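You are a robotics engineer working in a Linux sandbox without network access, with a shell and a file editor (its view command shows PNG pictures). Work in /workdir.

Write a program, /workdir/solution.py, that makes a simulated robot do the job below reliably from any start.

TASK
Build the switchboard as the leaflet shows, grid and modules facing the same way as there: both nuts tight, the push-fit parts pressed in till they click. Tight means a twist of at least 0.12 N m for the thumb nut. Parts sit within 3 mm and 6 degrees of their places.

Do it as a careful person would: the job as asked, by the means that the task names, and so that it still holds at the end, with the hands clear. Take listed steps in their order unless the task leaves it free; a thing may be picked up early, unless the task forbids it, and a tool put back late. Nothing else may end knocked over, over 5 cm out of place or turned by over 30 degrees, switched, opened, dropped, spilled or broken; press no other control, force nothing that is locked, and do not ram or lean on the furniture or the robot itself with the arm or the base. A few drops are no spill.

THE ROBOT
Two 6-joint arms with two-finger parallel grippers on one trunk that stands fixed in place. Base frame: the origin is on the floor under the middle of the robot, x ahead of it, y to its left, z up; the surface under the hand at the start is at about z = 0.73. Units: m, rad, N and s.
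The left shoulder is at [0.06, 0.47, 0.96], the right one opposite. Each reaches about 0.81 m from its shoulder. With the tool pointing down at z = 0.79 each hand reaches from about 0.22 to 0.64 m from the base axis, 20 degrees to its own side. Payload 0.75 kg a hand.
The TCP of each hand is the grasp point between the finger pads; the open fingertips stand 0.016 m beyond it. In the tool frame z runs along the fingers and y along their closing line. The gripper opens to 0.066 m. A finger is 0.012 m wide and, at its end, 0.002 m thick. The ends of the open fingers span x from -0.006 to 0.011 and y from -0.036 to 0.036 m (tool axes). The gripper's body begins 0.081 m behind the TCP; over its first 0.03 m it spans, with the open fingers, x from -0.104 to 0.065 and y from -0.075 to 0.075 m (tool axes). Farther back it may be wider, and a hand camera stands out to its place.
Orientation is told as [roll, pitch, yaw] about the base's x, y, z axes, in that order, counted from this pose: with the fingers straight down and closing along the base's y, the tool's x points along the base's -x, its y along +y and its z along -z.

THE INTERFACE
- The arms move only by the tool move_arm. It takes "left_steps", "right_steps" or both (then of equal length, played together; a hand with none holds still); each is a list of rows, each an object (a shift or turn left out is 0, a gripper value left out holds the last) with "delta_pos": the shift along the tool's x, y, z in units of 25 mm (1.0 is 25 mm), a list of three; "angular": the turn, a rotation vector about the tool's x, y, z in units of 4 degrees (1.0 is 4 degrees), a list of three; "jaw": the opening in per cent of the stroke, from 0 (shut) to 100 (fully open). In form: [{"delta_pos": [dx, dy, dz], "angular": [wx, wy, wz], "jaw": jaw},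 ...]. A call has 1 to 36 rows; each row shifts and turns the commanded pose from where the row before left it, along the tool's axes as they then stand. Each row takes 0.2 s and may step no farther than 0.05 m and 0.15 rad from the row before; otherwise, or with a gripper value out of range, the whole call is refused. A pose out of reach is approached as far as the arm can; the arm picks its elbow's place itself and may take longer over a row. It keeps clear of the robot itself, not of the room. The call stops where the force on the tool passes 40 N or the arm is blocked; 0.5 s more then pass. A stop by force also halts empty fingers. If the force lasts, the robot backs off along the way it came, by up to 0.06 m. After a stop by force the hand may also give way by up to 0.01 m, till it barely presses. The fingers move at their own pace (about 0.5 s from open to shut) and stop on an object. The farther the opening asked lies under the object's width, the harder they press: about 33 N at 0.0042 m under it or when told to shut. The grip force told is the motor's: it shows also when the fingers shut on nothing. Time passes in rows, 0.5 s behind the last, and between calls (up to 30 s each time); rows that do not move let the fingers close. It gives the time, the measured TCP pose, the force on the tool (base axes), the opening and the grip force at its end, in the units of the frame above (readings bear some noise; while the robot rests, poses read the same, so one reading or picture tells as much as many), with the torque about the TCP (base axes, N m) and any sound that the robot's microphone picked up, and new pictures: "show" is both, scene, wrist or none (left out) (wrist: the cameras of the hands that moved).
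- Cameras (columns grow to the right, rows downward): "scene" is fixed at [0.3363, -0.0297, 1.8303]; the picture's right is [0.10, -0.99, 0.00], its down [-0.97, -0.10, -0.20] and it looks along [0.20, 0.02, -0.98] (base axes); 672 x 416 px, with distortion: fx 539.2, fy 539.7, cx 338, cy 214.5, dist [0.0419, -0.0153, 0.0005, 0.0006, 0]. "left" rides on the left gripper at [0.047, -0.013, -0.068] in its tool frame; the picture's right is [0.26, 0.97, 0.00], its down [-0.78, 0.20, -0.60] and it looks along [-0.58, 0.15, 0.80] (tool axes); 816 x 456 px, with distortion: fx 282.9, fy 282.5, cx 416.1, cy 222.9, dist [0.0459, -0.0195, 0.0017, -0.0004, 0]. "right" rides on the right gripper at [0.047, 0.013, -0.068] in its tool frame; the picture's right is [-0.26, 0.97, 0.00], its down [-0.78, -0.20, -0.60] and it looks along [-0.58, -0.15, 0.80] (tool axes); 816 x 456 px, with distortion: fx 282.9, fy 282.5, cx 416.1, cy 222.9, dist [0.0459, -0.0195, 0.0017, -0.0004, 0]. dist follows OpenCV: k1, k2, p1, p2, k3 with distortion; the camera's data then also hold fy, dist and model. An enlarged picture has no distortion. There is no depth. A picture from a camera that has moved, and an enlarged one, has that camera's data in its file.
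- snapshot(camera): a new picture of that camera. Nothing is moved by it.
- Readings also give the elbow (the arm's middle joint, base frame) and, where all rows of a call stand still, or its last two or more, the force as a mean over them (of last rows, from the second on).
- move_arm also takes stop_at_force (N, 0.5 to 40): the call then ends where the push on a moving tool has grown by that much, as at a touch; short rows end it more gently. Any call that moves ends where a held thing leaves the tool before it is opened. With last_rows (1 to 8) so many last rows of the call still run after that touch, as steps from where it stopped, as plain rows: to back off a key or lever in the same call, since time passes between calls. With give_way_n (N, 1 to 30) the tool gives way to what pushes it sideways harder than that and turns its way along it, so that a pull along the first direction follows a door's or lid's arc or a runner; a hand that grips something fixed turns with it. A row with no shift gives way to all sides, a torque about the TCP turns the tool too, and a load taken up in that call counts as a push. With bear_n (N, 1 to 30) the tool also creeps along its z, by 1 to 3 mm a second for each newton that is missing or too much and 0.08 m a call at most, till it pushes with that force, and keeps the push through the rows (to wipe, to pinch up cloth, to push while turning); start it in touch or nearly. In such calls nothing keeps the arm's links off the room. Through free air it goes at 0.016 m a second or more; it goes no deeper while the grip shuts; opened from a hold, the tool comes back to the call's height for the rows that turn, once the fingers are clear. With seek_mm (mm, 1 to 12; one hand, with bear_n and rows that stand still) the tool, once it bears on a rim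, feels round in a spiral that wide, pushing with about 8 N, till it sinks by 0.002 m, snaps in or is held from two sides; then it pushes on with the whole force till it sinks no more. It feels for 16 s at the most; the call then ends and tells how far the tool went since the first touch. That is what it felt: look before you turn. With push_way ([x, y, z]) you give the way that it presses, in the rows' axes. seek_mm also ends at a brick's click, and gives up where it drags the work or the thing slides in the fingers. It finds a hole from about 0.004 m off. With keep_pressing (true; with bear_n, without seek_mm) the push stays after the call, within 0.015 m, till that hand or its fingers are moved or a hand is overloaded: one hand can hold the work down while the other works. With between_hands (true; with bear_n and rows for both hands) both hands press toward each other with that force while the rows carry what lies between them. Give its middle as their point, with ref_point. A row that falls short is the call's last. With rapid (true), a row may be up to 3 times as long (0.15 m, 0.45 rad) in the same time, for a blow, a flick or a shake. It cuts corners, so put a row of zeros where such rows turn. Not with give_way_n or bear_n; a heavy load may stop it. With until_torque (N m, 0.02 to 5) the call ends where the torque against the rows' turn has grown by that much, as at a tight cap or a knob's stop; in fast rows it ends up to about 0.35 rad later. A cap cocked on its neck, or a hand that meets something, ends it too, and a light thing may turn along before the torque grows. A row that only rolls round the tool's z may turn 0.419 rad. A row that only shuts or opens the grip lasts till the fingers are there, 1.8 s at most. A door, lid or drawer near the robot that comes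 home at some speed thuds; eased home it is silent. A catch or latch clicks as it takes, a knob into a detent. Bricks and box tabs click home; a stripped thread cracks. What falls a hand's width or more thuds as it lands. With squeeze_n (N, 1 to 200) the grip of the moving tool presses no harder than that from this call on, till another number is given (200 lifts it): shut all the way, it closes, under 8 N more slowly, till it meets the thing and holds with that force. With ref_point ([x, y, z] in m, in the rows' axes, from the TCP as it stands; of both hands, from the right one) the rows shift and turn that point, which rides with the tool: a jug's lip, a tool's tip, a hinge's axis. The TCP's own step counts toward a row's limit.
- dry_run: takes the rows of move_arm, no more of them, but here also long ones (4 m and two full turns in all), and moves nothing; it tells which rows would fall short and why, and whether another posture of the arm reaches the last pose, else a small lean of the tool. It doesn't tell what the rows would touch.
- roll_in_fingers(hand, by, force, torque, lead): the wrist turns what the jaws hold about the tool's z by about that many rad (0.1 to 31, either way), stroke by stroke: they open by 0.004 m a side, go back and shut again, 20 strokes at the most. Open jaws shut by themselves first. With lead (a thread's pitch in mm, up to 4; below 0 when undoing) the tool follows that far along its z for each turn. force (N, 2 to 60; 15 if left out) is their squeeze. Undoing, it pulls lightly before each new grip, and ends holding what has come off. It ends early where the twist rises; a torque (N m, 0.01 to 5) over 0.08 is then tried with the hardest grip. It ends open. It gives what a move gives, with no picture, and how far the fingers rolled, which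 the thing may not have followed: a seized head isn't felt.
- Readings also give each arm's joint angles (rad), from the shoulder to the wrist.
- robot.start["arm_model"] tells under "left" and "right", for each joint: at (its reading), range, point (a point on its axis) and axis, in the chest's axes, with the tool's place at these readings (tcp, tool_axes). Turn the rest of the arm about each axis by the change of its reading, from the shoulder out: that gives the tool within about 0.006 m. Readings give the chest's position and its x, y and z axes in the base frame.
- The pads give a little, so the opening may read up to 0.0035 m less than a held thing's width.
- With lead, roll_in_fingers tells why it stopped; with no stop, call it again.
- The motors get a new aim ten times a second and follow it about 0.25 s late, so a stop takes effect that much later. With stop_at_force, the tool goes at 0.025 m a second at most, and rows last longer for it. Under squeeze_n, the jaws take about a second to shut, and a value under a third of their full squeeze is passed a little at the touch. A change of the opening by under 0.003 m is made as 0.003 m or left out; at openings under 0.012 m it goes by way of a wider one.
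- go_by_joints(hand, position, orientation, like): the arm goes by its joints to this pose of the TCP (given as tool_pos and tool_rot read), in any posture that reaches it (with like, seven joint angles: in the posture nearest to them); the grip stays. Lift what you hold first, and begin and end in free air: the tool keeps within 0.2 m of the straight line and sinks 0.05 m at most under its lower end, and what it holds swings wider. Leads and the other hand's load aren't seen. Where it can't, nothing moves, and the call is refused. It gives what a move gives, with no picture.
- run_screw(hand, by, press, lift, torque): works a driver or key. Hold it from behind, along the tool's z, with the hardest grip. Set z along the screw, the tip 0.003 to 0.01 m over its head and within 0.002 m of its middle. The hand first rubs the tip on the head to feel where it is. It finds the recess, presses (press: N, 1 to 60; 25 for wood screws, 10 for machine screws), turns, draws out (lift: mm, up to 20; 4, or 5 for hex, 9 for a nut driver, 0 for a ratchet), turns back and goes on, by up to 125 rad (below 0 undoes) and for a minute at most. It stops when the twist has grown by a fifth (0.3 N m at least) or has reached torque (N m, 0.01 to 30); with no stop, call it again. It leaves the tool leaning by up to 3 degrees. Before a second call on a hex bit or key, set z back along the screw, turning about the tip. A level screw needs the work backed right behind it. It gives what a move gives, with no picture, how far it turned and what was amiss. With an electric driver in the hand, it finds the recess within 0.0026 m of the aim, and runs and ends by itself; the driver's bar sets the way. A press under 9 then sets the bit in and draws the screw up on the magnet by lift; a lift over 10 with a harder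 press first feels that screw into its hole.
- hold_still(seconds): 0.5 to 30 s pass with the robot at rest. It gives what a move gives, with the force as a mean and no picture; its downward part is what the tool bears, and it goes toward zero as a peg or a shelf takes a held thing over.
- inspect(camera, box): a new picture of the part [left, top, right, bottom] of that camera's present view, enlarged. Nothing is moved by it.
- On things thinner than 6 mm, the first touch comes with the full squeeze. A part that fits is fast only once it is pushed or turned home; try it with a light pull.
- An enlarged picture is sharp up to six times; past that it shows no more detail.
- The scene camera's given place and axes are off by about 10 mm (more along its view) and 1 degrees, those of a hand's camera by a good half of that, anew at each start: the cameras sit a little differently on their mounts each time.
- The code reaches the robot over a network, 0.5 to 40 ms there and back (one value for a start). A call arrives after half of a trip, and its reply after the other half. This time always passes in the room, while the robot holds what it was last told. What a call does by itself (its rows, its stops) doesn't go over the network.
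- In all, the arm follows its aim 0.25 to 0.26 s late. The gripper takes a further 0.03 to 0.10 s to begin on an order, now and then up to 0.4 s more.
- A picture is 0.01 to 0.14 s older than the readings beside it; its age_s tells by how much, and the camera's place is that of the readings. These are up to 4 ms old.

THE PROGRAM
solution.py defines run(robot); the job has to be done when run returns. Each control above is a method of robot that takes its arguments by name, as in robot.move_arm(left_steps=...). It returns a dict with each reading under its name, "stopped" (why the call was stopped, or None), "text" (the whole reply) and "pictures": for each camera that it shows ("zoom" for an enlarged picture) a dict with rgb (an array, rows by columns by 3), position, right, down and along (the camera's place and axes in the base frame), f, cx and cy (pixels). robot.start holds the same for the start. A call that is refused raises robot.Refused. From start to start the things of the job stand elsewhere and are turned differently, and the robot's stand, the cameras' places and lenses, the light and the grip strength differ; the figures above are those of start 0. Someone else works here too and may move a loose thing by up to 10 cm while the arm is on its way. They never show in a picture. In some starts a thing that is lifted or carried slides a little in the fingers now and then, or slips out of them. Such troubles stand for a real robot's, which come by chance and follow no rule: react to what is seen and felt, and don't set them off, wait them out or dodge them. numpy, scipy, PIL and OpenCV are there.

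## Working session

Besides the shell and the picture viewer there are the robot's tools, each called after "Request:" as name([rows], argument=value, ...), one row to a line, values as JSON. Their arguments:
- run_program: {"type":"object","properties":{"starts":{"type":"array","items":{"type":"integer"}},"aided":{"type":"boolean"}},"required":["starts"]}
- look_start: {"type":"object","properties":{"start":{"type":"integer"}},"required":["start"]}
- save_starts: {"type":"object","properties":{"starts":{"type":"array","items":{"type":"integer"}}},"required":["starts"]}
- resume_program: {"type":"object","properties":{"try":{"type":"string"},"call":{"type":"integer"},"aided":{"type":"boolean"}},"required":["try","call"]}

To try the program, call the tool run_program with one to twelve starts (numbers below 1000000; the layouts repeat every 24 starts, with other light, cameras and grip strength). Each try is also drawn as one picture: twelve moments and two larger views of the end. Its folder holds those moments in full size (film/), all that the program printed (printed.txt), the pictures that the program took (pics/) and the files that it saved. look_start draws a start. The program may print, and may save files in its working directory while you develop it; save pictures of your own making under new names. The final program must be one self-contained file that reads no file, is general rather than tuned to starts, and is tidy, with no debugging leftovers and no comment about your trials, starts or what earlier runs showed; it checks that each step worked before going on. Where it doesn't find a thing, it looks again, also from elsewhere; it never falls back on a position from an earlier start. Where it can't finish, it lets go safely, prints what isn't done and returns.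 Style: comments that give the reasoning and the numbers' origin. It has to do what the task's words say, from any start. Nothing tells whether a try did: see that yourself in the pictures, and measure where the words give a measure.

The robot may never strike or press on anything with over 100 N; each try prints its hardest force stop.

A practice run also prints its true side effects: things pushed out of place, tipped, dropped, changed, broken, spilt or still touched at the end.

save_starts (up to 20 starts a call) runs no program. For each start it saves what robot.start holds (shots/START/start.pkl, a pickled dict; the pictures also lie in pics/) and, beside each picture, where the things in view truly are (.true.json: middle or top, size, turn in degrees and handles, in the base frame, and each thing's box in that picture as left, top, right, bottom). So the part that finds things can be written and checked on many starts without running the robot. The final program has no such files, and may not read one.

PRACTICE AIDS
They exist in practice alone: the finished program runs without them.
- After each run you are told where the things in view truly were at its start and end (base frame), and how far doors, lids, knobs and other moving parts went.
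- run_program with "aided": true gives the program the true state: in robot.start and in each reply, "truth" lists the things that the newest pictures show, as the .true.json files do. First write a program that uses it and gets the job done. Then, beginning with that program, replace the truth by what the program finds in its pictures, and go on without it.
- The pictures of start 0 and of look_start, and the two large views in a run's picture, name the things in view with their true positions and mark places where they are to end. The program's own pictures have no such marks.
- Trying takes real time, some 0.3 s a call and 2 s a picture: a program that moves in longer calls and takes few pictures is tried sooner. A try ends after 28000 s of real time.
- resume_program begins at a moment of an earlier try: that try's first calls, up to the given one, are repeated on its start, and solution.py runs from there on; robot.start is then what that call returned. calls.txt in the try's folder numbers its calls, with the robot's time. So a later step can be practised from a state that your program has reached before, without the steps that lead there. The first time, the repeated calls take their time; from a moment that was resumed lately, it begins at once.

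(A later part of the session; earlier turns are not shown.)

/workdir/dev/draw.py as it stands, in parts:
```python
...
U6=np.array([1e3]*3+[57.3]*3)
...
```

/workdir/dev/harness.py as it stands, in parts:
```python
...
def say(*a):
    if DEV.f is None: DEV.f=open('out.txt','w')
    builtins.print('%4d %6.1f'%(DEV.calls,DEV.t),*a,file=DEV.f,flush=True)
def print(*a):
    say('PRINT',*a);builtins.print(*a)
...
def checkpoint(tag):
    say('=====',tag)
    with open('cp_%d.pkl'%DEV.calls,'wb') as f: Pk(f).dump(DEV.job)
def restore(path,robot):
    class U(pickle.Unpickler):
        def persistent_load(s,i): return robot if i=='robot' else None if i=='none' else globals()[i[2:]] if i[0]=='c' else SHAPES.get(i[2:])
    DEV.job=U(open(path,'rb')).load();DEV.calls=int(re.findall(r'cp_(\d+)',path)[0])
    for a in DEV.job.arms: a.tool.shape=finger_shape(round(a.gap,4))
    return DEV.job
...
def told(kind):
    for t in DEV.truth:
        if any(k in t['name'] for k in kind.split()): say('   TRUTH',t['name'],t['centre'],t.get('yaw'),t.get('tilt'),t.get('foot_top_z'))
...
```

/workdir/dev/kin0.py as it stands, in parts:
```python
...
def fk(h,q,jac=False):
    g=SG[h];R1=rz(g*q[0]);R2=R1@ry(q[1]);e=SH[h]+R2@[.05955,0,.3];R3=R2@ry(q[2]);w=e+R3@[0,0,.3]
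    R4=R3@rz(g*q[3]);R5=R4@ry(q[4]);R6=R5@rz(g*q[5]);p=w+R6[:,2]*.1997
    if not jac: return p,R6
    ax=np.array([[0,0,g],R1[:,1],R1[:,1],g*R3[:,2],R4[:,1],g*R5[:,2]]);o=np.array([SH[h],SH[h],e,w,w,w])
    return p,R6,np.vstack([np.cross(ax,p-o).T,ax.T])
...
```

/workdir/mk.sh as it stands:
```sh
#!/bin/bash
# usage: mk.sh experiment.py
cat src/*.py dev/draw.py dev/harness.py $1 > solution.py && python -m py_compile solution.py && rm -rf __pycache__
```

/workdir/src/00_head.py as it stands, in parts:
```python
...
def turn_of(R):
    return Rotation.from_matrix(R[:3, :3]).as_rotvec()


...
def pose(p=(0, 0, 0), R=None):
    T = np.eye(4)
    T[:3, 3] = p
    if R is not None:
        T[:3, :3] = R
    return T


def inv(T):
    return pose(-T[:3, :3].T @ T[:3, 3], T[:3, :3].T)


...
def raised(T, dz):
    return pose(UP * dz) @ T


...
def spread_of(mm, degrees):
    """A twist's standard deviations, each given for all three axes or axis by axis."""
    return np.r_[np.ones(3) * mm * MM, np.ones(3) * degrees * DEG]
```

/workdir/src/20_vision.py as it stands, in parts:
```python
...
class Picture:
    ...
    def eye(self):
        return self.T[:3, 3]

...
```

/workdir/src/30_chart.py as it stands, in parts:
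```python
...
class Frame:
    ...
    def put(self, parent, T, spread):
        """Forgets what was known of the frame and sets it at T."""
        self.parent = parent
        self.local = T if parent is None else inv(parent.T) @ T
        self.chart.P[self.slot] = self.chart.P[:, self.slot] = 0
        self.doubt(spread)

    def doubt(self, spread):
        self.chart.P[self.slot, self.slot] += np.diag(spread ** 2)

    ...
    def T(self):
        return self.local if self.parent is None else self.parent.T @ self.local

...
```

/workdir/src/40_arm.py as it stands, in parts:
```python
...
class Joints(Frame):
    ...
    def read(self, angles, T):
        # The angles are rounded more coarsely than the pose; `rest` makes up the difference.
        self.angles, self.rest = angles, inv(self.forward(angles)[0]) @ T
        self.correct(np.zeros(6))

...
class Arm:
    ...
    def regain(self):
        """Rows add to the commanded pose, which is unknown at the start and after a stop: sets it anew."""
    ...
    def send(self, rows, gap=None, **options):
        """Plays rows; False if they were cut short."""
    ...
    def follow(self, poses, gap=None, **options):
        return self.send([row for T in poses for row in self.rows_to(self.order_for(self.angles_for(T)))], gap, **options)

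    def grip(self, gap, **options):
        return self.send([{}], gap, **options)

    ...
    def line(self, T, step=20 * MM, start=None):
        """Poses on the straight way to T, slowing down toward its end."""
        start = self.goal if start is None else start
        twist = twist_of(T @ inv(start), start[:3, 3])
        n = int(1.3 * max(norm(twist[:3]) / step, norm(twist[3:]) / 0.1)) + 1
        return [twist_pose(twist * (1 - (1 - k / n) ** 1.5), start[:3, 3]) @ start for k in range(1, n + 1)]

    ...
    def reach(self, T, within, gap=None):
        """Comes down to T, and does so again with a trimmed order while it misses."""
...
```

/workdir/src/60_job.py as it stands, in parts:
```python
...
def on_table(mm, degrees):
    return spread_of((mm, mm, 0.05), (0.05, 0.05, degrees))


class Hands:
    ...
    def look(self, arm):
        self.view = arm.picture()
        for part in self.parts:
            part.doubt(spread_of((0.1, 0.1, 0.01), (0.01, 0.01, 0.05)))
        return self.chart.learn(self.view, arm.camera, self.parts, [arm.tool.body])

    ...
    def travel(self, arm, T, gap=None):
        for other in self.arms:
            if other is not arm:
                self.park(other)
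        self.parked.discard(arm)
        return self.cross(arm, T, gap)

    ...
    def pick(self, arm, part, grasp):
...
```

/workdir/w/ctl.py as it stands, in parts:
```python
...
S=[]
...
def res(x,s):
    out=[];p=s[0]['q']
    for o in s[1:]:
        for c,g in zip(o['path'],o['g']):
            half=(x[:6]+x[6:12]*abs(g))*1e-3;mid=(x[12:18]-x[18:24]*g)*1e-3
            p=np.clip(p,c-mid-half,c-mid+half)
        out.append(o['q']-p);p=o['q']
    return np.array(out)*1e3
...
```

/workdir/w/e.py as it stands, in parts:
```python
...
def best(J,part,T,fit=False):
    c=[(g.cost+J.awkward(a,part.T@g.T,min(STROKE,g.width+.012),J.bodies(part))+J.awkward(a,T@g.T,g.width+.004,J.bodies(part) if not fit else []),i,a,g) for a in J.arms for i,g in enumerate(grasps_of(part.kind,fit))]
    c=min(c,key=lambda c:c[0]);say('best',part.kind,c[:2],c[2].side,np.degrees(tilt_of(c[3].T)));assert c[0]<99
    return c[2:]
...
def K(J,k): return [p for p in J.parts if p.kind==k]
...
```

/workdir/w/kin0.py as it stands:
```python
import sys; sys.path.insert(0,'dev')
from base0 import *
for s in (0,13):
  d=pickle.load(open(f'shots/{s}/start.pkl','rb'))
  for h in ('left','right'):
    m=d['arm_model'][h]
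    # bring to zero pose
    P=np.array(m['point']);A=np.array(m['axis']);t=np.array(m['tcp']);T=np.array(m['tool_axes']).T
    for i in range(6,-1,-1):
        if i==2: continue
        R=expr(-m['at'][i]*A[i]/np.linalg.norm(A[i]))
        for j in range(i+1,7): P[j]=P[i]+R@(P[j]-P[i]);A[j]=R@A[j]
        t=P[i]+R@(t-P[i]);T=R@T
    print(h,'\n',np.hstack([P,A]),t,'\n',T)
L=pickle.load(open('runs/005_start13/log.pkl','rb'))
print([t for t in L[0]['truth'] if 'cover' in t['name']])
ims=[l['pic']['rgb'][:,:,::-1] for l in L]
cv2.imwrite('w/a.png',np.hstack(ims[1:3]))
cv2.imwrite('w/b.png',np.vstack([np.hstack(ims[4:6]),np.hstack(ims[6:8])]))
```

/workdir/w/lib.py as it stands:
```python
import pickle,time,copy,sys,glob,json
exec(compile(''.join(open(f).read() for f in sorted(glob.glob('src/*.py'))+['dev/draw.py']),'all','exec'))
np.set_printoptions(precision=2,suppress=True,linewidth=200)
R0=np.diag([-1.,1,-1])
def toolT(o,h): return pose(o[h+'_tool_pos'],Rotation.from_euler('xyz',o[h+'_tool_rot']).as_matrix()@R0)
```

Request:
run_program(starts=[0], aided=true)

```text
start 0: the program ran to its end; ended at 176 s after 120 calls; force stops 0; side effects: none; picture: runs/014_start0/film.png
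truly, at the start (base frame, m): switchboard case middle [0.618, -0.027, 0.755], turned -86.0 degrees; module grid middle [0.72, 0.209, 0.737], turned -91.0 degrees; red terminal bar middle [0.621, 0.185, 0.738], turned -91.0 degrees; black terminal bar middle [0.507, -0.08, 0.738], turned -78.0 degrees; thumb nut middle [0.452, -0.103, 0.735], turned -54.0 degrees; thumb nut middle [0.414, -0.075, 0.735], turned -117.0 degrees; pilot module middle [0.586, -0.262, 0.746], turned -91.0 degrees; switch module middle [0.495, 0.268, 0.747], turned -85.0 degrees; switch module middle [0.601, 0.3, 0.747], turned -117.0 degrees; fan regulator middle [0.57, -0.196, 0.749], turned -95.0 degrees; fuse module middle [0.575, -0.311, 0.746], turned -105.0 degrees; switch module middle [0.575, 0.25, 0.747], turned -89.0 degrees; outlet module middle [0.412, 0.257, 0.745], turned -94.0 degrees; outlet module middle [0.497, 0.189, 0.745], turned -114.0 degrees; switch module middle [0.496, 0.121, 0.747], turned -99.0 degrees; regulator knob middle [0.357, -0.144, 0.737], turned -107.0 degrees
truly, at the end (base frame, m): switchboard case middle [0.316, -0.01, 0.755], turned -88.0 degrees; module grid middle [0.72, 0.209, 0.737], turned -91.0 degrees; red terminal bar middle [0.621, 0.185, 0.738], turned -91.0 degrees; black terminal bar middle [0.309, -0.297, 0.738], turned -90.0 degrees; thumb nut middle [0.309, -0.198, 0.735], turned -94.0 degrees; thumb nut middle [0.379, -0.201, 0.735], turned -94.0 degrees; pilot module middle [0.492, -0.276, 0.746], turned -92.0 degrees; switch module middle [0.495, 0.268, 0.747], turned -85.0 degrees; switch module middle [0.601, 0.3, 0.747], turned -117.0 degrees; fan regulator middle [0.57, -0.196, 0.749], turned -95.0 degrees; fuse module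 middle [0.575, -0.311, 0.746], turned -105.0 degrees; switch module middle [0.575, 0.25, 0.747], turned -89.0 degrees; outlet module middle [0.412, 0.257, 0.745], turned -94.0 degrees; outlet module middle [0.497, 0.189, 0.745], turned -114.0 degrees; switch module middle [0.33, 0.199, 0.747], turned -90.0 degrees; regulator knob middle [0.396, -0.301, 0.737], turned -90.0 degrees
```

```bash
cd /workdir && sed 's/ dq .*//; s/  */ /g' runs/014_start0/out.txt | cut -c1-170 | tail -n +19 | awk 'NR<36 || NR>78'
```

```text
 20 30.1 best black bar (np.float64(2.5149574197023346), 18) right 174.0
 21 33.3 r 12 tip [505.6 -80.1 51.3] err [-1.2 -0.7 -2.1 0. 0.3 -0.1] F [1. 0.9 0.8] gap 40.0
 22 33.3 look [-2. 0.7 -0.1 0.3 -0.1 0.3] cas:77 bla:84 nut:80 nut:77 swi:81 swi:90 out:97 out:94 swi:89
 23 35.4 r 7 tip [505.3 -79.2 18.3] err [-1.4 -0.1 -5.1 -0.3 0.3 0.1] F [-5.5 -5.1 0.3] gap 23.9
 24 37.0 r 5 tip [507.7 -78.3 25.7] err [ 0.9 0.9 2.4 0.2 -0.3 0.1] F [ 0.4 -0.1 1.4] gap 23.9
 25 38.5 r 5 tip [508.1 -80.2 24.8] err [ 1.3 -1. 1.5 0. -0.3 0.1] F [1.3 0.3 1.2] gap 23.9
 26 38.5 look [-0.2 0.3 -0.3 0.1 -0.1 0.1] cas:74 bla:82 nut:79 nut:79 out:92 out:93 swi:95
 27 40.1 r 5 tip [507.4 -80.9 8.6] err [ 0.7 -1.8 0.2 0.1 -0.1 0.1] F [2.3 1.7 1.1] gap 23.9
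 28 41.7 r 5 tip [506.8 -79.1 8.6] err [ 0.1 0. 0.2 0.1 0.1 -0.2] F [ 0.7 1.1 -0.2] gap 23.9
 29 42.6 r 1 tip [506.5 -78.6 8.4] err [-0.2 0.5 0. 0.1 0.1 -0.1] F [-3.6 -2.7 1.7] gap 10.8
 30 43.9 r 4 tip [507. -77. 32.6] err [ 0.3 2.1 4.2 0.3 0. -0.4] F [-1. -0.6 -1.7] gap 10.8
 31 43.9 look [-0.3 -0. -0.7 -0. 0. 0.1] cas:70 bla:81 nut:82 nut:80 out:93 out:93 swi:91 HELD [ 6.5 -0.1 22.2 -0.4 6.4 180. ]
 31 43.9 TRUTH black terminal bar [0.507, -0.079, 0.762] -78.0 0 [0.754, 0.77]
 32 49.3 r 23 tip [ 311.4 -297.5 21.6] err [1.4 0.5 0.2 0.1 0. 0.1] F [0.6 0.1 1.2] gap 10.8
 33 49.3 look [-0.6 0.1 1.2 0. -0. 0. ] bla:83 reg:0 kno:66 HELD [ 6.6 0.1 22.1 0.2 7.1 179.8]
 34 51.1 r 6 tip [ 311.8 -297.6 8.5] err [ 1.8 0.4 1.6 0.2 -0. -0.1] F [ 0. -0.7 8.4] gap 10.8
 35 52.6 r 5 tip [ 312. -296.6 8. ] err [ 1.9 1.3 1.1 0.2 -0.6 -0.1] F [ 1. -1.9 11.2] gap 10.8
 36 54.2 r 5 tip [ 308.6 -298. 7.9] err [-1.4 -0.1 0.9 0.2 0.4 -0.1] F [-1.2 -1.4 12. ] gap 10.8
 37 55.5 r 1 tip [ 309.5 -297.4 8. ] err [-0.6 0.5 1.1 0.3 0.2 0. ] F [2. 0.4 0.3] gap 22.9
 38 57.0 r 5 tip [ 307.3 -298.5 43.8] err [-2.8 -0.6 -3.1 -0.2 0.6 0.3] F [-0.9 -1. -3.3] gap 22.9
 39 57.0 look [ 0.2 0.8 -0.3 0.1 -0. 0.1] bla:91 swi:87 reg:31 out:88 out:79 kno:83
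 39 57.0 TRUTH black terminal bar [0.309, -0.297, 0.738] -90.0 0 [0.73, 0.746]
 39 57.0 ===== shift nut
 39 57.0 best nut (np.float64(0.2535945644425604), 31) right 174.0
 40 62.2 r 21 tip [ 451.7 -103. 47. ] err [-0.4 -0. -1.3 -0.2 0.1 0.1] F [ 1.2 -0.2 0.9] gap 39.8
 41 62.2 look [0.3 1.2 0.1 0.1 0.1 0.1] cas:70 nut:81
 42 64.2 r 7 tip [ 451.8 -103.7 17.2] err [-0.2 -0.4 -1. -0.1 0. -0.1] F [0.7 0.3 1.5] gap 27.7
 43 64.2 look [-0. 0.5 -0.3 -0. 0.1 0. ] cas:70 nut:80
 44 65.9 r 5 tip [ 452.3 -103.5 1.3] err [ 0.3 -0.3 -2. -0. 0.1 -0.1] F [-1.6 -2.3 2.8] gap 27.7
 45 67.4 r 5 tip [ 452.1 -101.9 4.4] err [0.1 1.3 1.1 0.2 0.1 0.3] F [ 1.3 -0.4 1.6] gap 27.7
 46 68.9 r 5 tip [ 450.8 -103.1 3.8] err [-1.2 0.1 0.5 -0.1 -0.1 -0.5] F [ 0.2 -0.8 0.3] gap 27.7
 47 70.4 r 5 tip [ 453. -104.2 2.4] err [ 1. -1. -0.9 0.1 0.1 0.1] F [0.9 1.1 1.3] gap 27.7
 48 71.3 r 1 tip [ 452.8 -104.1 2.2] err [ 0.8 -0.9 -1.1 0. 0.1 0.1] F [0.2 0.4 2.2] gap 14.0
 49 72.7 r 4 tip [ 451.6 -104.4 24. ] err [-0.4 -1.2 0.7 -0.2 0.2 -0.1] F [ 1.7 1.6 -1.5] gap 14.0
 50 72.7 look [-0.1 0.1 -0.3 0. 0.1 0. ] cas:83 nut:81 HELD [ 4.8 -0.1 18.1 0.1 6.3 -60.1]
 81 112.4 TRUTH regulator knob [0.355, -0.144, 0.757] -107.0 0 [0.75, 0.764]
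 82 116.4 r 17 tip [ 399.2 -302.3 17.2] err [ 0.6 -2. 0.2 0.1 0.3 -0.1] F [0.4 0.2 2. ] gap 23.6
 83 116.4 look [-0. 0.1 0.5 0. -0.1 0. ] cas:97 reg:91 kno:59 HELD [ 3. -1.1 17.4 -1.5 1.5 -149.9]
 84 118.2 r 6 tip [ 397.2 -300.9 1.7] err [-1.5 -0.7 -0.2 -0.1 0.4 -0.1] F [ 0.1 -0.2 2.5] gap 23.6
 85 119.1 r 1 tip [ 398.1 -299.5 1.8] err [-0.6 0.7 -0.1 0.2 0.1 -0.1] F [1. 0.2 1.1] gap 35.5
 86 120.7 r 5 tip [ 398.8 -300.2 42.8] err [ 0.2 -0. 0.9 0. -0. -0.1] F [ 0.5 -0.3 -1.4] gap 35.5
 87 120.7 look [-0. 0.1 0.1 -0. -0. 0. ] cas:89 nut:78 reg:92 kno:81
 87 120.7 TRUTH regulator knob [0.396, -0.301, 0.737] -90.0 0 [0.73, 0.744]
 87 120.7 ===== shift switch
 87 120.7 best switch (np.float64(0.3260051889921726), 31) left 174.0
 88 124.1 r 14 tip [ 349.6 -530.3 129.1] err [-0.4 -0.3 -0.9 0.2 0.2 0.1] F [ 3.1 -1.2 -1.4] gap 35.5
 89 128.5 l 18 tip [497. 120.9 65.1] err [ 0.4 -0.2 -0.2 -0.2 -0.2 -0.1] F [ 1.1 -1. 0.8] gap 40.0
 90 128.5 look [-1.5 -0.4 -1.9 0. 0. -0.2] cas:74 gri:90 red:79 swi:84 swi:79 swi:92 out:89 swi:75
 91 130.6 l 7 tip [494.9 122.6 31.8] err [-1.8 1.5 -3.5 0.2 0.3 0.1] F [-1.5 1.7 0.9] gap 34.9
 92 132.2 l 5 tip [497.9 120.9 35.1] err [ 1.2 -0.3 -0.2 -0.1 -0.3 0.1] F [ 2.6 -1.7 1. ] gap 34.9
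 93 132.2 look [ 0.2 -0.8 -0.9 -0. -0.1 -0.1] cas:69 gri:90 red:76 swi:81 swi:72 swi:92 out:93 swi:61
 94 133.8 l 5 tip [498.4 120.2 21.5] err [ 1.8 -1. 1.2 -0.1 -0.3 0.1] F [0.4 0.1 0.5] gap 34.9
 95 135.3 l 5 tip [497.8 120.6 22.1] err [ 1.1 -0.5 1.8 -0.3 -0.2 0.2] F [ 0.5 -1.9 1.7] gap 34.9
 96 136.8 l 5 tip [496.6 122.4 19.5] err [ 0. 1.2 -0.8 0.1 0.1 -0.2] F [-0.1 0.8 0.8] gap 34.9
 97 138.3 l 5 tip [495.3 120.5 18.3] err [-1.3 -0.6 -2. 0.2 -0. -0.1] F [-1.9 1.4 0. ] gap 34.9
 98 139.3 l 1 tip [495.3 120.6 18.3] err [-1.3 -0.6 -2. 0.2 -0. -0.1] F [-0.2 -0.1 -0.3] gap 21.4
 99 140.6 l 4 tip [495.5 118.9 41.6] err [-1.1 -2.2 1.3 0. 0.3 -0.2] F [-0.1 0.4 -1.9] gap 21.4
 100 140.6 look [-0.1 -0.4 -0.8 -0. 0. -0.1] cas:74 gri:89 swi:83 swi:77 swi:91 out:91 swi:63 HELD [ 4.3 0.3 34. -0.1 6.5 -89.9]
 100 140.6 TRUTH switchboard case [0.618, -0.027, 0.755] -86.0 0 [0.73, 0.781]
 100 140.6 TRUTH switch module [0.495, 0.268, 0.747] -85.0 0 [0.73, 0.764]
 100 140.6 TRUTH switch module [0.601, 0.3, 0.747] -117.0 0 [0.73, 0.764]
 100 140.6 TRUTH switch module [0.575, 0.25, 0.747] -89.0 0 [0.73, 0.764]
 100 140.6 TRUTH switch module [0.496, 0.118, 0.771] -99.0 1 [0.753, 0.788]
 101 144.9 l 18 tip [328.5 198.7 33.5] err [ 0.1 -1. 0.6 -0.1 -0. 0.1] F [ 1.1 -0.4 1.3] gap 21.4
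 102 144.9 look [ 0.4 -0.9 -0.4 0.1 -0.1 0. ] gri:78 red:70 swi:85 swi:73 swi:90 out:91 out:92 swi:67 HELD [ 4.3 -0. 33.9 -0.8 6.5 -90.1]
 103 146.5 l 5 tip [330.1 198.2 18.9] err [ 1.7 -1.6 0.5 -0.3 -0.2 0. ] F [ 0.4 -1. 1.6] gap 21.4
 104 148.0 l 5 tip [329.2 199.8 18.2] err [ 0.8 -0. -0.2 0.1 0. 0.1] F [ 1.6 -0.4 1. ] gap 21.4
 105 148.9 l 1 tip [328.7 200.1 17. ] err [ 0.3 0.3 -1.4 0.1 0.1 -0.2] F [-0.6 1.1 0.3] gap 33.5
 106 150.6 l 5 tip [326.4 201.4 56.7] err [-2. 1.7 -1.6 0.6 0.5 -0. ] F [-0.4 1. -2.2] gap 33.5
 107 150.6 look [ 0.1 -0.7 -0.9 0. 0. -0. ] gri:81 red:71 swi:87 swi:88 swi:84 out:95 out:96 swi:80
 107 150.6 TRUTH switchboard case [0.618, -0.027, 0.755] -86.0 0 [0.73, 0.781]
 107 150.6 TRUTH switch module [0.495, 0.268, 0.747] -85.0 0 [0.73, 0.764]
 107 150.6 TRUTH switch module [0.601, 0.3, 0.747] -117.0 0 [0.73, 0.764]
 107 150.6 TRUTH switch module [0.575, 0.25, 0.747] -89.0 0 [0.73, 0.764]
 107 150.6 TRUTH switch module [0.33, 0.199, 0.747] -90.0 0 [0.73, 0.764]
 107 150.6 ===== drag
 108 153.7 l 12 tip [350.4 530.1 128.5] err [ 0.4 0.1 -1.5 0.1 0. -0.2] F [ 3.3 0.2 -0.1] gap 33.5
 109 158.2 r 19 tip [563.9 -30.9 69.7] err [-1.1 -0.6 -2.2 -0.1 0. 0.1] F [-5.1 -3.5 0.6] gap 0.0
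 110 158.2 look [ 0. -0. 0. 0. 0. 0.] cas:48 red:48 swi:16 swi:17 out:5
 111 160.7 r 9 tip [568.7 -32.2 26.4] err [ 3.7 -2. 4.5 0.2 -0.3 -0.1] F [-3.3 -5.7 4.4] gap 0.0
 112 162.2 r 5 tip [568.2 -31. 26.4] err [ 3.2 -0.8 4.5 0.6 -0.6 -0.3] F [-1.3 -4.3 6.2] gap 0.0
 113 163.8 r 5 tip [567.1 -31.2 25.6] err [ 2.1 -0.9 3.7 0. -0.2 -0.2] F [-2. -5.7 8. ] gap 0.0
 114 165.3 r 5 tip [566.2 -31.1 24.8] err [ 1.2 -0.9 2.9 0.2 -0.3 -0.3] F [-1.5 -6.3 8.8] gap 0.0
 115 172.8 r 34 tip [264.8 -0.8 35.4] err [16.6 -0.9 9.9 0.5 -1.5 0.2] F [10.1 1.2 1.9] gap 0.0
 116 172.8 look [ 0. -0. 0. 0. 0. 0.] cas:3
 116 172.8 TRUTH switchboard case [0.328, -0.01, 0.756] -89.0 0 [0.73, 0.781]
 117 174.4 r 5 tip [239.9 1.2 90.5] err [-8.2 1. -5.4 -0.7 0.9 0.9] F [-0.7 -1.1 -1.7] gap 0.0
 118 174.4 TRUTH switchboard case [0.316, -0.01, 0.755] -88.0 0 [0.73, 0.781]
 119 176.3 r 6 tip [311.2 -27.4 106.1] err [ 1.2 2.5 6.2 0.8 -0.1 -0.3] F [ 0.5 1.2 -0.6] gap 66.1
 120 176.3 look [-0.2 0.8 -0.8 0. 0.1 0.1] cas:85 swi:86 swi:79 out:97 out:91 swi:90
 120 176.3 ===== end
 120 176.3 real 132 s, cpu 7 s
```

```bash
cd /workdir && cat > w/ctl2.py <<'EOF'
exec(open('w/ctl.py').read().split("if __name__")[0])
X=np.r_[2.7,3.9,4,3.2,4.2,3.7,0,18.4,10.3,0,0,0,np.zeros(6),0,25.6,18.2,89,0,0]
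for s in S:
    for o in s: o['J']=np.array([fk(o['h'],c,True)[2] for c in o['path']]);o['path0']=o['path']
def sim(s,tp,tr,lam,w,n,seed,tags):
    W=np.r_[1,1,1,w,w,w];c=s[0]['path0'][0];last=c;pq=s[0]['q']
    for o in s:
        if o['tag'] not in tags: o['path']=o['path0'];c=last=o['path0'][-1];pq=o['q'];continue
        if seed: c=pq
        out=[]
        for t,J in zip(o['path0'],o['J']):
            Jw=J*W[:,None];M=np.linalg.solve(Jw.T@Jw+lam**2*np.eye(6),Jw.T@Jw)
            for k in range(1,n+1):
                g=last+(t-last)*k/n
                for it in range(60):
                    e=J@(g-c)
                    if e[:3]@e[:3]<tp*tp and e[3:]@e[3:]<tr*tr: break
                    c=c+M@(g-c)
            last=t;out.append(c)
        o['path']=np.array(out);pq=o['q']
def score(tags,*p):
    E=[]
    for s in S:
        idx=[i for i,o in enumerate(s) if o['tag'] in tags];s=s[idx[0]-1:idx[-1]+1]
        if p: sim(s,*p,tags)
        else:
            for o in s: o['path']=o['path0']
        E.append(res(X,s))
    return np.sqrt((np.vstack(E)**2).mean(0))
if __name__=='__main__':
  for tags in (['jump'],['row','creep']):
    print(tags,score(tags));R=[]
    for p in itertools.product((.0005,.001,.002),(.003,.005,.01,.02),(.01,.03,.05,.1),(.1,.3,1),(1,2) if 'row' in tags else (1,),(0,1)):
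        e=score(tags,*p);R.append((np.log(e).mean(),p,e))
    for r in sorted(R,key=lambda r:r[0])[:7]: print(r)
EOF
time OMP_NUM_THREADS=1 python w/ctl2.py
```

```text
['jump'] [0.85 1.59 3.14 1.83 3.33 2.08]
(np.float64(0.662715200297304), (0.0005, 0.003, 0.01, 0.1, 1, 0), array([0.85, 1.58, 3.12, 1.84, 3.34, 2.08]))
(np.float64(0.662715200297304), (0.0005, 0.005, 0.01, 0.1, 1, 0), array([0.85, 1.58, 3.12, 1.84, 3.34, 2.08]))
(np.float64(0.662715200297304), (0.0005, 0.01, 0.01, 0.1, 1, 0), array([0.85, 1.58, 3.12, 1.84, 3.34, 2.08]))
(np.float64(0.662715200297304), (0.0005, 0.02, 0.01, 0.1, 1, 0), array([0.85, 1.58, 3.12, 1.84, 3.34, 2.08]))
(np.float64(0.662715200297304), (0.001, 0.003, 0.01, 0.1, 1, 0), array([0.85, 1.58, 3.12, 1.84, 3.34, 2.08]))
(np.float64(0.662715200297304), (0.001, 0.005, 0.01, 0.1, 1, 0), array([0.85, 1.58, 3.12, 1.84, 3.34, 2.08]))
(np.float64(0.662715200297304), (0.001, 0.01, 0.01, 0.1, 1, 0), array([0.85, 1.58, 3.12, 1.84, 3.34, 2.08]))
['row', 'creep'] [1.2  2.3  3.9  1.73 3.79 2.25]
(np.float64(0.8436283375983876), (0.001, 0.01, 0.01, 1, 1, 1), array([1.2 , 2.28, 3.9 , 1.73, 3.79, 2.24]))
(np.float64(0.8436283375983876), (0.001, 0.02, 0.01, 1, 1, 1), array([1.2 , 2.28, 3.9 , 1.73, 3.79, 2.24]))
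(np.float64(0.8437681825298436), (0.001, 0.01, 0.01, 0.3, 1, 1), array([1.2 , 2.28, 3.9 , 1.73, 3.79, 2.24]))
(np.float64(0.8437681825298436), (0.001, 0.02, 0.01, 0.3, 1, 1), array([1.2 , 2.28, 3.9 , 1.73, 3.79, 2.24]))
(np.float64(0.8448525341266825), (0.0005, 0.003, 0.01, 0.3, 2, 1), array([1.2 , 2.3 , 3.9 , 1.74, 3.78, 2.24]))
(np.float64(0.8448525341266825), (0.0005, 0.005, 0.01, 0.3, 2, 1), array([1.2 , 2.3 , 3.9 , 1.74, 3.78, 2.24]))
(np.float64(0.8448559030135424), (0.0005, 0.003, 0.01, 1, 2, 1), array([1.2 , 2.3 , 3.9 , 1.73, 3.78, 2.24]))
real	0m6.076s
user	0m6.013s
sys	0m0.039s
```

```bash
cd /workdir && cat > w/ctl3.py <<'EOF'
exec(open('w/ctl.py').read().split("if __name__")[0])
W,H=780,150
cols=[]
for s in (S[0],S[3]):
    s=[o for o in s if o['tag']!='pose'];q0=s[0]['path'][0];ims=[]
    for j in range(6):
        im=np.full((H,W,3),255,np.uint8);k=[5,1,2,4,4,4][j]*1e3
        for v in range(-70,71,10):
            y=int(H/2-v*k/1e3);cv2.line(im,(0,y),(W,y),(225,225,225))
        for key,col in (('c',(0,0,255)),('q',(0,0,0))):
            p=np.array([(10+i*10.5,H/2-((o['path'][-1] if key=='c' else o['q'])-q0)[j]*k) for i,o in enumerate(s)]).astype(np.int32)
            cv2.polylines(im,[p],False,col,1,cv2.LINE_AA)
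            for a in p: cv2.circle(im,tuple(a),2,col,-1)
        im[-1]=0;ims.append(im)
    cols.append(np.vstack(ims))
cv2.imwrite('w/a.png',np.hstack(cols))
EOF
python w/ctl3.py
```

```text
(no output)
```

View /workdir/w/a.png

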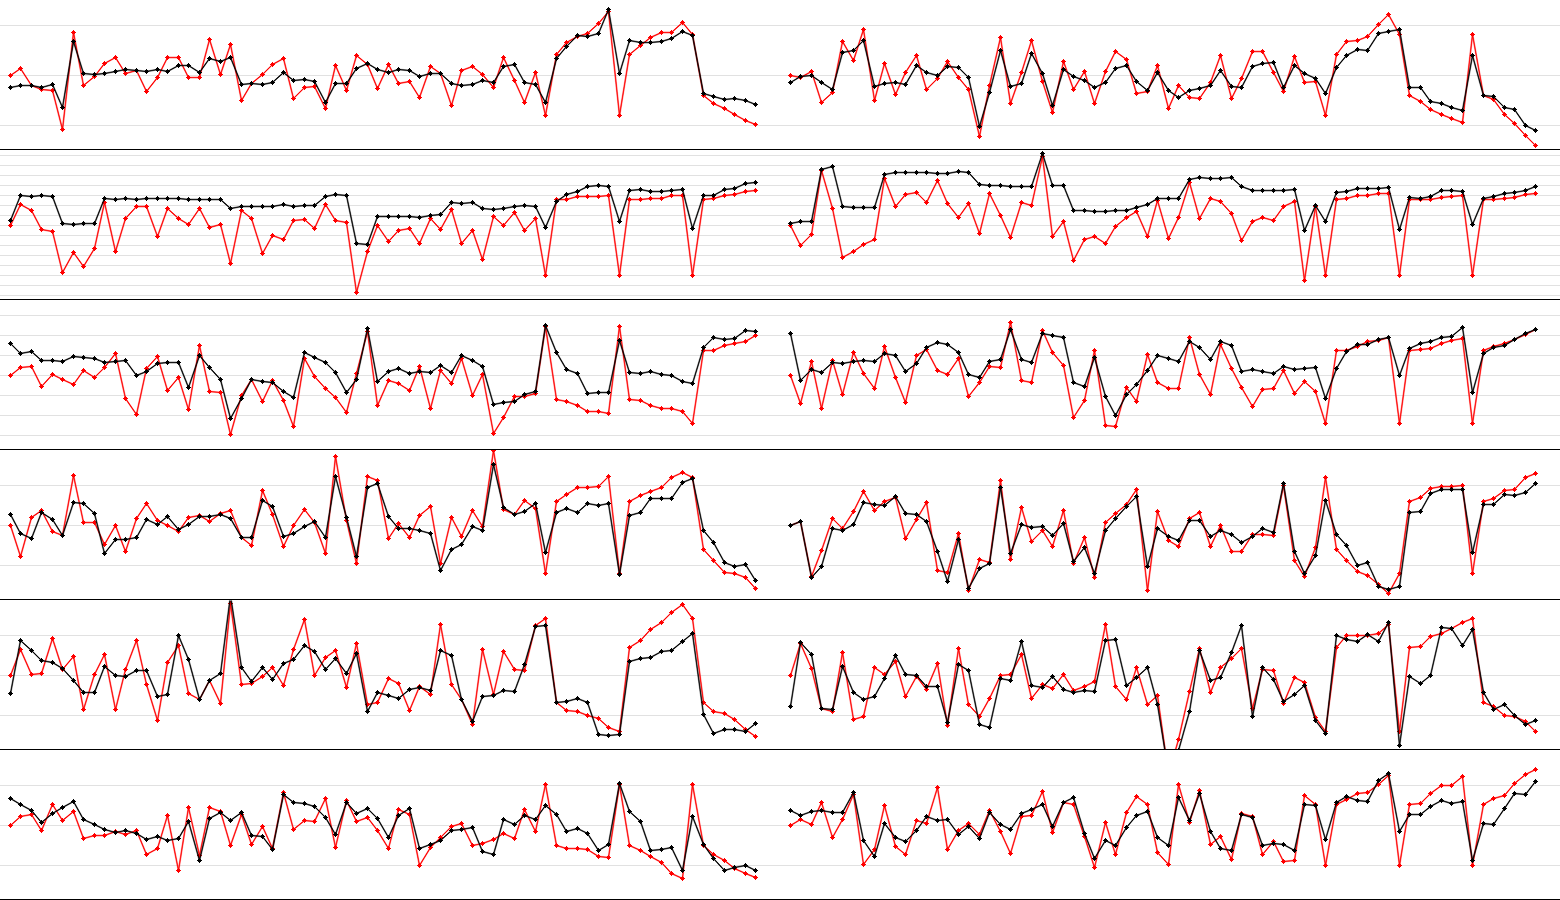

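```bash
cd /workdir && cat >> dev/e1.py <<'EOF'
def rel(J,part,seat):
    case=K(J,'case')[0];D=inv(case.T@seat)@part.T;say('   REL',np.round(np.r_[D[:3,3],turn_of(D)]*U6,1))
def bring(J,part,seat,entry):
    case=K(J,'case')[0]
    checkpoint('bring '+part.kind)
    a,g=best(J,part,case.T@seat,True);J.pick(a,part,g)
    J.travel(a,raised(case.T@seat,entry+.015)@inv(part.local));part.doubt(spread_of(1,2));J.look(a)
    a.reach(raised(case.T@seat,entry+.003)@inv(part.local),.0015);J.look(a);rel(J,part,seat)
    checkpoint('over '+part.kind)
    return a
def shove(a,dz,n,**kw):
    d=a.command[:3,:3].T@[0,0,-dz/n]
    a.command=raised(a.command,-dz)
    return a.send([{'delta_pos':(d/.025).tolist()} for i in range(n)],**kw)
def leave(J,a,part,seat):
    case=K(J,'case')[0]
    a.regain();part.put(case,case.T@seat,spread_of(1,2));case.doubt(on_table(2,1))
    a.grip(a.gap+.007);a.follow(a.line(raised(a.goal,.05),.01));a.grip(.05);J.look(a);rel(J,part,seat);told(part.kind.split()[0]+' case')
EOF
cat dev/e1.py - > w/e.py <<'EOF'
def main(robot):
    J=restore('/workdir/runs/014_start0/cp_120.pkl',robot)
    part=K(J,'black bar')[0];seat=pose((0,-.028,.010))
    a=bring(J,part,seat,.0065)
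    for i in range(7):
        shove(a,.004,2);rel(J,part,seat)
    J.look(a);rel(J,part,seat);told('black case')
    leave(J,a,part,seat)
    part=K(J,'red bar')[0];seat=pose((0,.028,.010))
    a=bring(J,part,seat,.0065)
    a.send([{}]*10,bear_n=20,seek_mm=3,push_way=(-a.tool.T[2,:3]).tolist());rel(J,part,seat)
    J.look(a);rel(J,part,seat);told('red case')
    leave(J,a,part,seat)
EOF
./mk.sh w/e.py
cat > o.sh <<'EOF'
#!/bin/bash
# usage: o.sh [run dir]
d=${1:-$(ls -d runs/* | tail -1)}
sed 's/ dq .*//; s/  */ /g; s/np.float64//g' $d/out.txt | cut -c1-${W:-260}
EOF
chmod +x o.sh
```

```text
(no output)
```

Request:
resume_program(try="014_start0", call=120, aided=true)

```text
start 0: the program ran to its end; ended at 204 s after 25 calls; force stops 0; side effects: none; picture: runs/015_start0/film.png
truly, at the start (base frame, m): switchboard case middle [0.618, -0.027, 0.755], turned -86.0 degrees; module grid middle [0.72, 0.209, 0.737], turned -91.0 degrees; red terminal bar middle [0.621, 0.185, 0.738], turned -91.0 degrees; black terminal bar middle [0.507, -0.08, 0.738], turned -78.0 degrees; thumb nut middle [0.452, -0.103, 0.735], turned -54.0 degrees; thumb nut middle [0.414, -0.075, 0.735], turned -117.0 degrees; pilot module middle [0.586, -0.262, 0.746], turned -91.0 degrees; switch module middle [0.495, 0.268, 0.747], turned -85.0 degrees; switch module middle [0.601, 0.3, 0.747], turned -117.0 degrees; fan regulator middle [0.57, -0.196, 0.749], turned -95.0 degrees; fuse module middle [0.575, -0.311, 0.746], turned -105.0 degrees; switch module middle [0.575, 0.25, 0.747], turned -89.0 degrees; outlet module middle [0.412, 0.257, 0.745], turned -94.0 degrees; outlet module middle [0.497, 0.189, 0.745], turned -114.0 degrees; switch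 module middle [0.496, 0.121, 0.747], turned -99.0 degrees; regulator knob middle [0.357, -0.144, 0.737], turned -107.0 degrees
truly, at the end (base frame, m): switchboard case middle [0.316, -0.01, 0.755], turned -88.0 degrees; module grid middle [0.72, 0.209, 0.737], turned -91.0 degrees; red terminal bar middle [0.621, 0.185, 0.738], turned -91.0 degrees; black terminal bar middle [0.288, -0.011, 0.748], turned -89.0 degrees; thumb nut middle [0.309, -0.198, 0.735], turned -94.0 degrees; thumb nut middle [0.379, -0.201, 0.735], turned -94.0 degrees; pilot module middle [0.492, -0.276, 0.746], turned -92.0 degrees; switch module middle [0.495, 0.268, 0.747], turned -85.0 degrees; switch module middle [0.601, 0.3, 0.747], turned -117.0 degrees; fan regulator middle [0.57, -0.196, 0.749], turned -95.0 degrees; fuse module middle [0.575, -0.311, 0.746], turned -105.0 degrees; switch module middle [0.575, 0.25, 0.747], turned -89.0 degrees; outlet module middle [0.412, 0.257, 0.745], turned -94.0 degrees; outlet module middle [0.497, 0.189, 0.745], turned -114.0 degrees; switch module middle [0.33, 0.199, 0.747], turned -90.0 degrees; regulator knob middle [0.396, -0.301, 0.737], turned -90.0 degrees
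cent call last):
  File "solution.py", line 1064, in run
    try: main(Proxy(robot))
         ~~~~^^^^^^^^^^^^^^
  File "solution.py", line 1119, in main
    a=bring(J,part,seat,.0065)
  File "solution.py", line 1097, in bring
    a,g=best(J,part,case.T@seat,True);J.pick(a,part,g)
        ~~~~^^^^^^^^^^^^^^^^^^^^^^^^^
  File "solution.py", line 1085, in best
    c=min(c,key=lambda c:c[0]);say('best',part.kind,c[:2],c[2].side,np.degrees(tilt_of(c[3].T)));assert c[0]<99
                                                                                                        ^^^^^^^
AssertionError
```

```bash
cd /workdir && ./o.sh
```

```text
 120 0.0 ===== bring black bar
 120 0.0 best black bar ((0.209453579831848), 20) right 174.0
 121 179.5 r 13 tip [ 309.1 -296.7 54.7] err [-0.5 0.3 1.4 0.3 -0.2 -0.2] F [ 1.2 -0.4 1. ] gap 40.0
 122 179.5 look [-0.6 0.5 0.3 0.1 0. 0. ] cas:83 bla:89 nut:81 nut:81 pil:6 kno:65
 123 181.6 r 7 tip [ 309.3 -297.2 24. ] err [-0.3 0.2 0.7 0.1 0.1 -0.3] F [ 0.8 -0.1 1.7] gap 23.9
 124 181.6 look [ 0. 0.1 -0.4 0. -0. 0. ] bla:88 nut:81 kno:88
 125 183.4 r 6 tip [ 309.7 -297.2 8.8] err [ 0.1 0.1 0.4 0.2 -0. -0. ] F [0.7 1. 1.3] gap 23.9
 126 184.3 r 1 tip [ 309.6 -297.2 8.7] err [ 0. 0.1 0.3 0.2 -0. -0. ] F [ 1.6 -1.2 2. ] gap 10.8
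 127 185.6 r 4 tip [ 307.3 -296.8 28.1] err [-2.3 0.5 -0.3 0.2 0.3 0.5] F [ 0.6 -0.4 -2.5] gap 10.8
 128 185.6 look [-0.2 0. -0.3 -0. 0. 0. ] bla:88 nut:80 reg:0 kno:84 HELD [ 3.3 0. 23.1 -0.1 -5. 180. ]
 129 190.7 r 22 tip [286. -12. 38.] err [-2. -0.5 -0.6 0.1 0.1 -0.3] F [-0.2 1.1 0.9] gap 10.8
 130 190.7 look [-0.1 0.1 -0.4 -0. 0. 0.1] cas:82 bla:81 swi:89 HELD [ 3.2 -0.3 23.3 -0.8 -5.3 -179.7]
 131 192.3 r 5 tip [288.4 -12. 26.7] err [ 0.7 -0.4 -0.1 0.5 0.1 -0.4] F [0.5 0.8 1.1] gap 10.8
 132 192.3 look [-0.1 -0.2 -0.7 -0.1 0. 0. ] cas:77 bla:78 swi:92 HELD [ 3.3 -0.3 23.2 -1.1 -4.9 -179.8]
 132 192.3 REL [ 0.7 0.6 8.9 0.2 0. -0.5]
 132 192.3 ===== over black bar
 133 193.3 r 2 tip [288.1 -11.6 21.8] err [ 0.2 -0. -5.5 0.5 0.1 -0.3] F [0.4 0.5 0.6] gap 10.8
 133 193.3 REL [ 0.1 0.3 4.7 0.2 0.1 -0.4]
 134 194.3 r 2 tip [288.1 -11.4 21. ] err [ 0.3 0.2 -6.3 0.5 0.1 -0.3] F [-0.9 -1.1 3.9] gap 10.8
 134 194.3 REL [-0.1 0.4 3.9 0.2 0.2 -0.4]
 135 195.2 r 2 tip [288.3 -11.5 20.3] err [ 0.4 0.1 -7. 0.4 0. -0.3] F [-3.5 -6.6 10.5] gap 10.8
 135 195.2 REL [ 0. 0.6 3.2 0.3 0.1 -0.4]
 136 196.2 move_arm {} | None | heard: snap
 136 196.2 r 2 tip [288. -11.5 19.4] err [ 0.1 0.1 -7.9 0.4 0. -0.3] F [-4.6 -8.8 15.7] gap 10.8
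 136 196.2 REL [ 0. 0.3 2.3 0.3 -0. -0.4]
 137 197.1 r 2 tip [288.1 -11.4 19.3] err [ 0.2 0.2 -8. 0.4 0. -0.3] F [ -6.7 -14.7 21.2] gap 10.8
 137 197.1 REL [-0.1 0.4 2.2 0.3 -0. -0.4]
 138 198.0 r 2 tip [288.2 -11.4 19.3] err [ 0.3 0.2 -8. 0.4 0. -0.3] F [ -7.7 -16.5 24.1] gap 10.8
 138 198.0 REL [-0.1 0.5 2.2 0.3 -0. -0.4]
 139 198.9 r 2 tip [288.2 -11.4 19.3] err [ 0.3 0.2 -8. 0.3 0. -0.3] F [ -7.4 -16.4 27. ] gap 10.8
 139 198.9 REL [-0.1 0.5 2.2 0.3 -0. -0.4]
 140 198.9 look [-0.2 -0.4 -0.5 -0.1 0. 0. ] cas:72 bla:72 swi:93 HELD [ 3.4 -0.3 23.1 -1.1 -4.8 -179.9]
 140 198.9 REL [ 0.5 0.2 1.7 0.3 -0.2 -0.4]
 140 198.9 TRUTH switchboard case [0.316, -0.01, 0.755] -88.0 0 [0.73, 0.781]
 140 198.9 TRUTH black terminal bar [0.288, -0.011, 0.748] -89.0 0 [0.74, 0.756]
 142 201.2 r 1 tip [287.8 -12.4 19.3] err [-0.2 -0.6 0.5 -0.2 0.1 -0. ] F [-0.4 0.9 0.7] gap 17.8
 143 203.1 r 7 tip [288.3 -10.1 71.4] err [ 0.3 1.8 2.6 0.2 -0. 0.3] F [-0.1 1.1 -2.8] gap 17.8
 144 204.2 r 1 tip [287.7 -9.8 71.5] err [-0.3 2. 2.7 0.3 0.1 0.2] F [ 0.5 1.2 -2.1] gap 49.9
 145 204.2 look [-0.1 0.1 -0.6 -0. 0. 0. ] cas:77 bla:73 out:97 swi:93
 145 204.2 REL [-0.4 -0.1 0.7 -0.5 0.9 -0.5]
 145 204.2 TRUTH switchboard case [0.316, -0.01, 0.755] -88.0 0 [0.73, 0.781]
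 145 204.2 TRUTH black terminal bar [0.288, -0.011, 0.748] -89.0 0 [0.74, 0.756]
 145 204.2 ===== bring red bar
 145 204.2 best red bar ((inf), 0) left 144.0
 145 204.2 Traceback (most recent call last):
 File "solution.py", line 1064, in run
 try: main(Proxy(robot))
 ~~~~^^^^^^^^^^^^^^
 File "solution.py", line 1119, in main
 a=bring(J,part,seat,.0065)
 File "solution.py", line 1097, in bring
 a,g=best(J,part,case.T@seat,True);J.pick(a,part,g)
 ~~~~^^^^^^^^^^^^^^^^^^^^^^^^^
 File "solution.py", line 1085, in best
 c=min(c,key=lambda c:c[0]);say('best',part.kind,c[:2],c[2].side,np.degrees(tilt_of(c[3].T)));assert c[0]<99
 ^^^^^^^
AssertionError

 145 204.2 ===== end
 145 204.2 real 29 s, cpu 1 s
```

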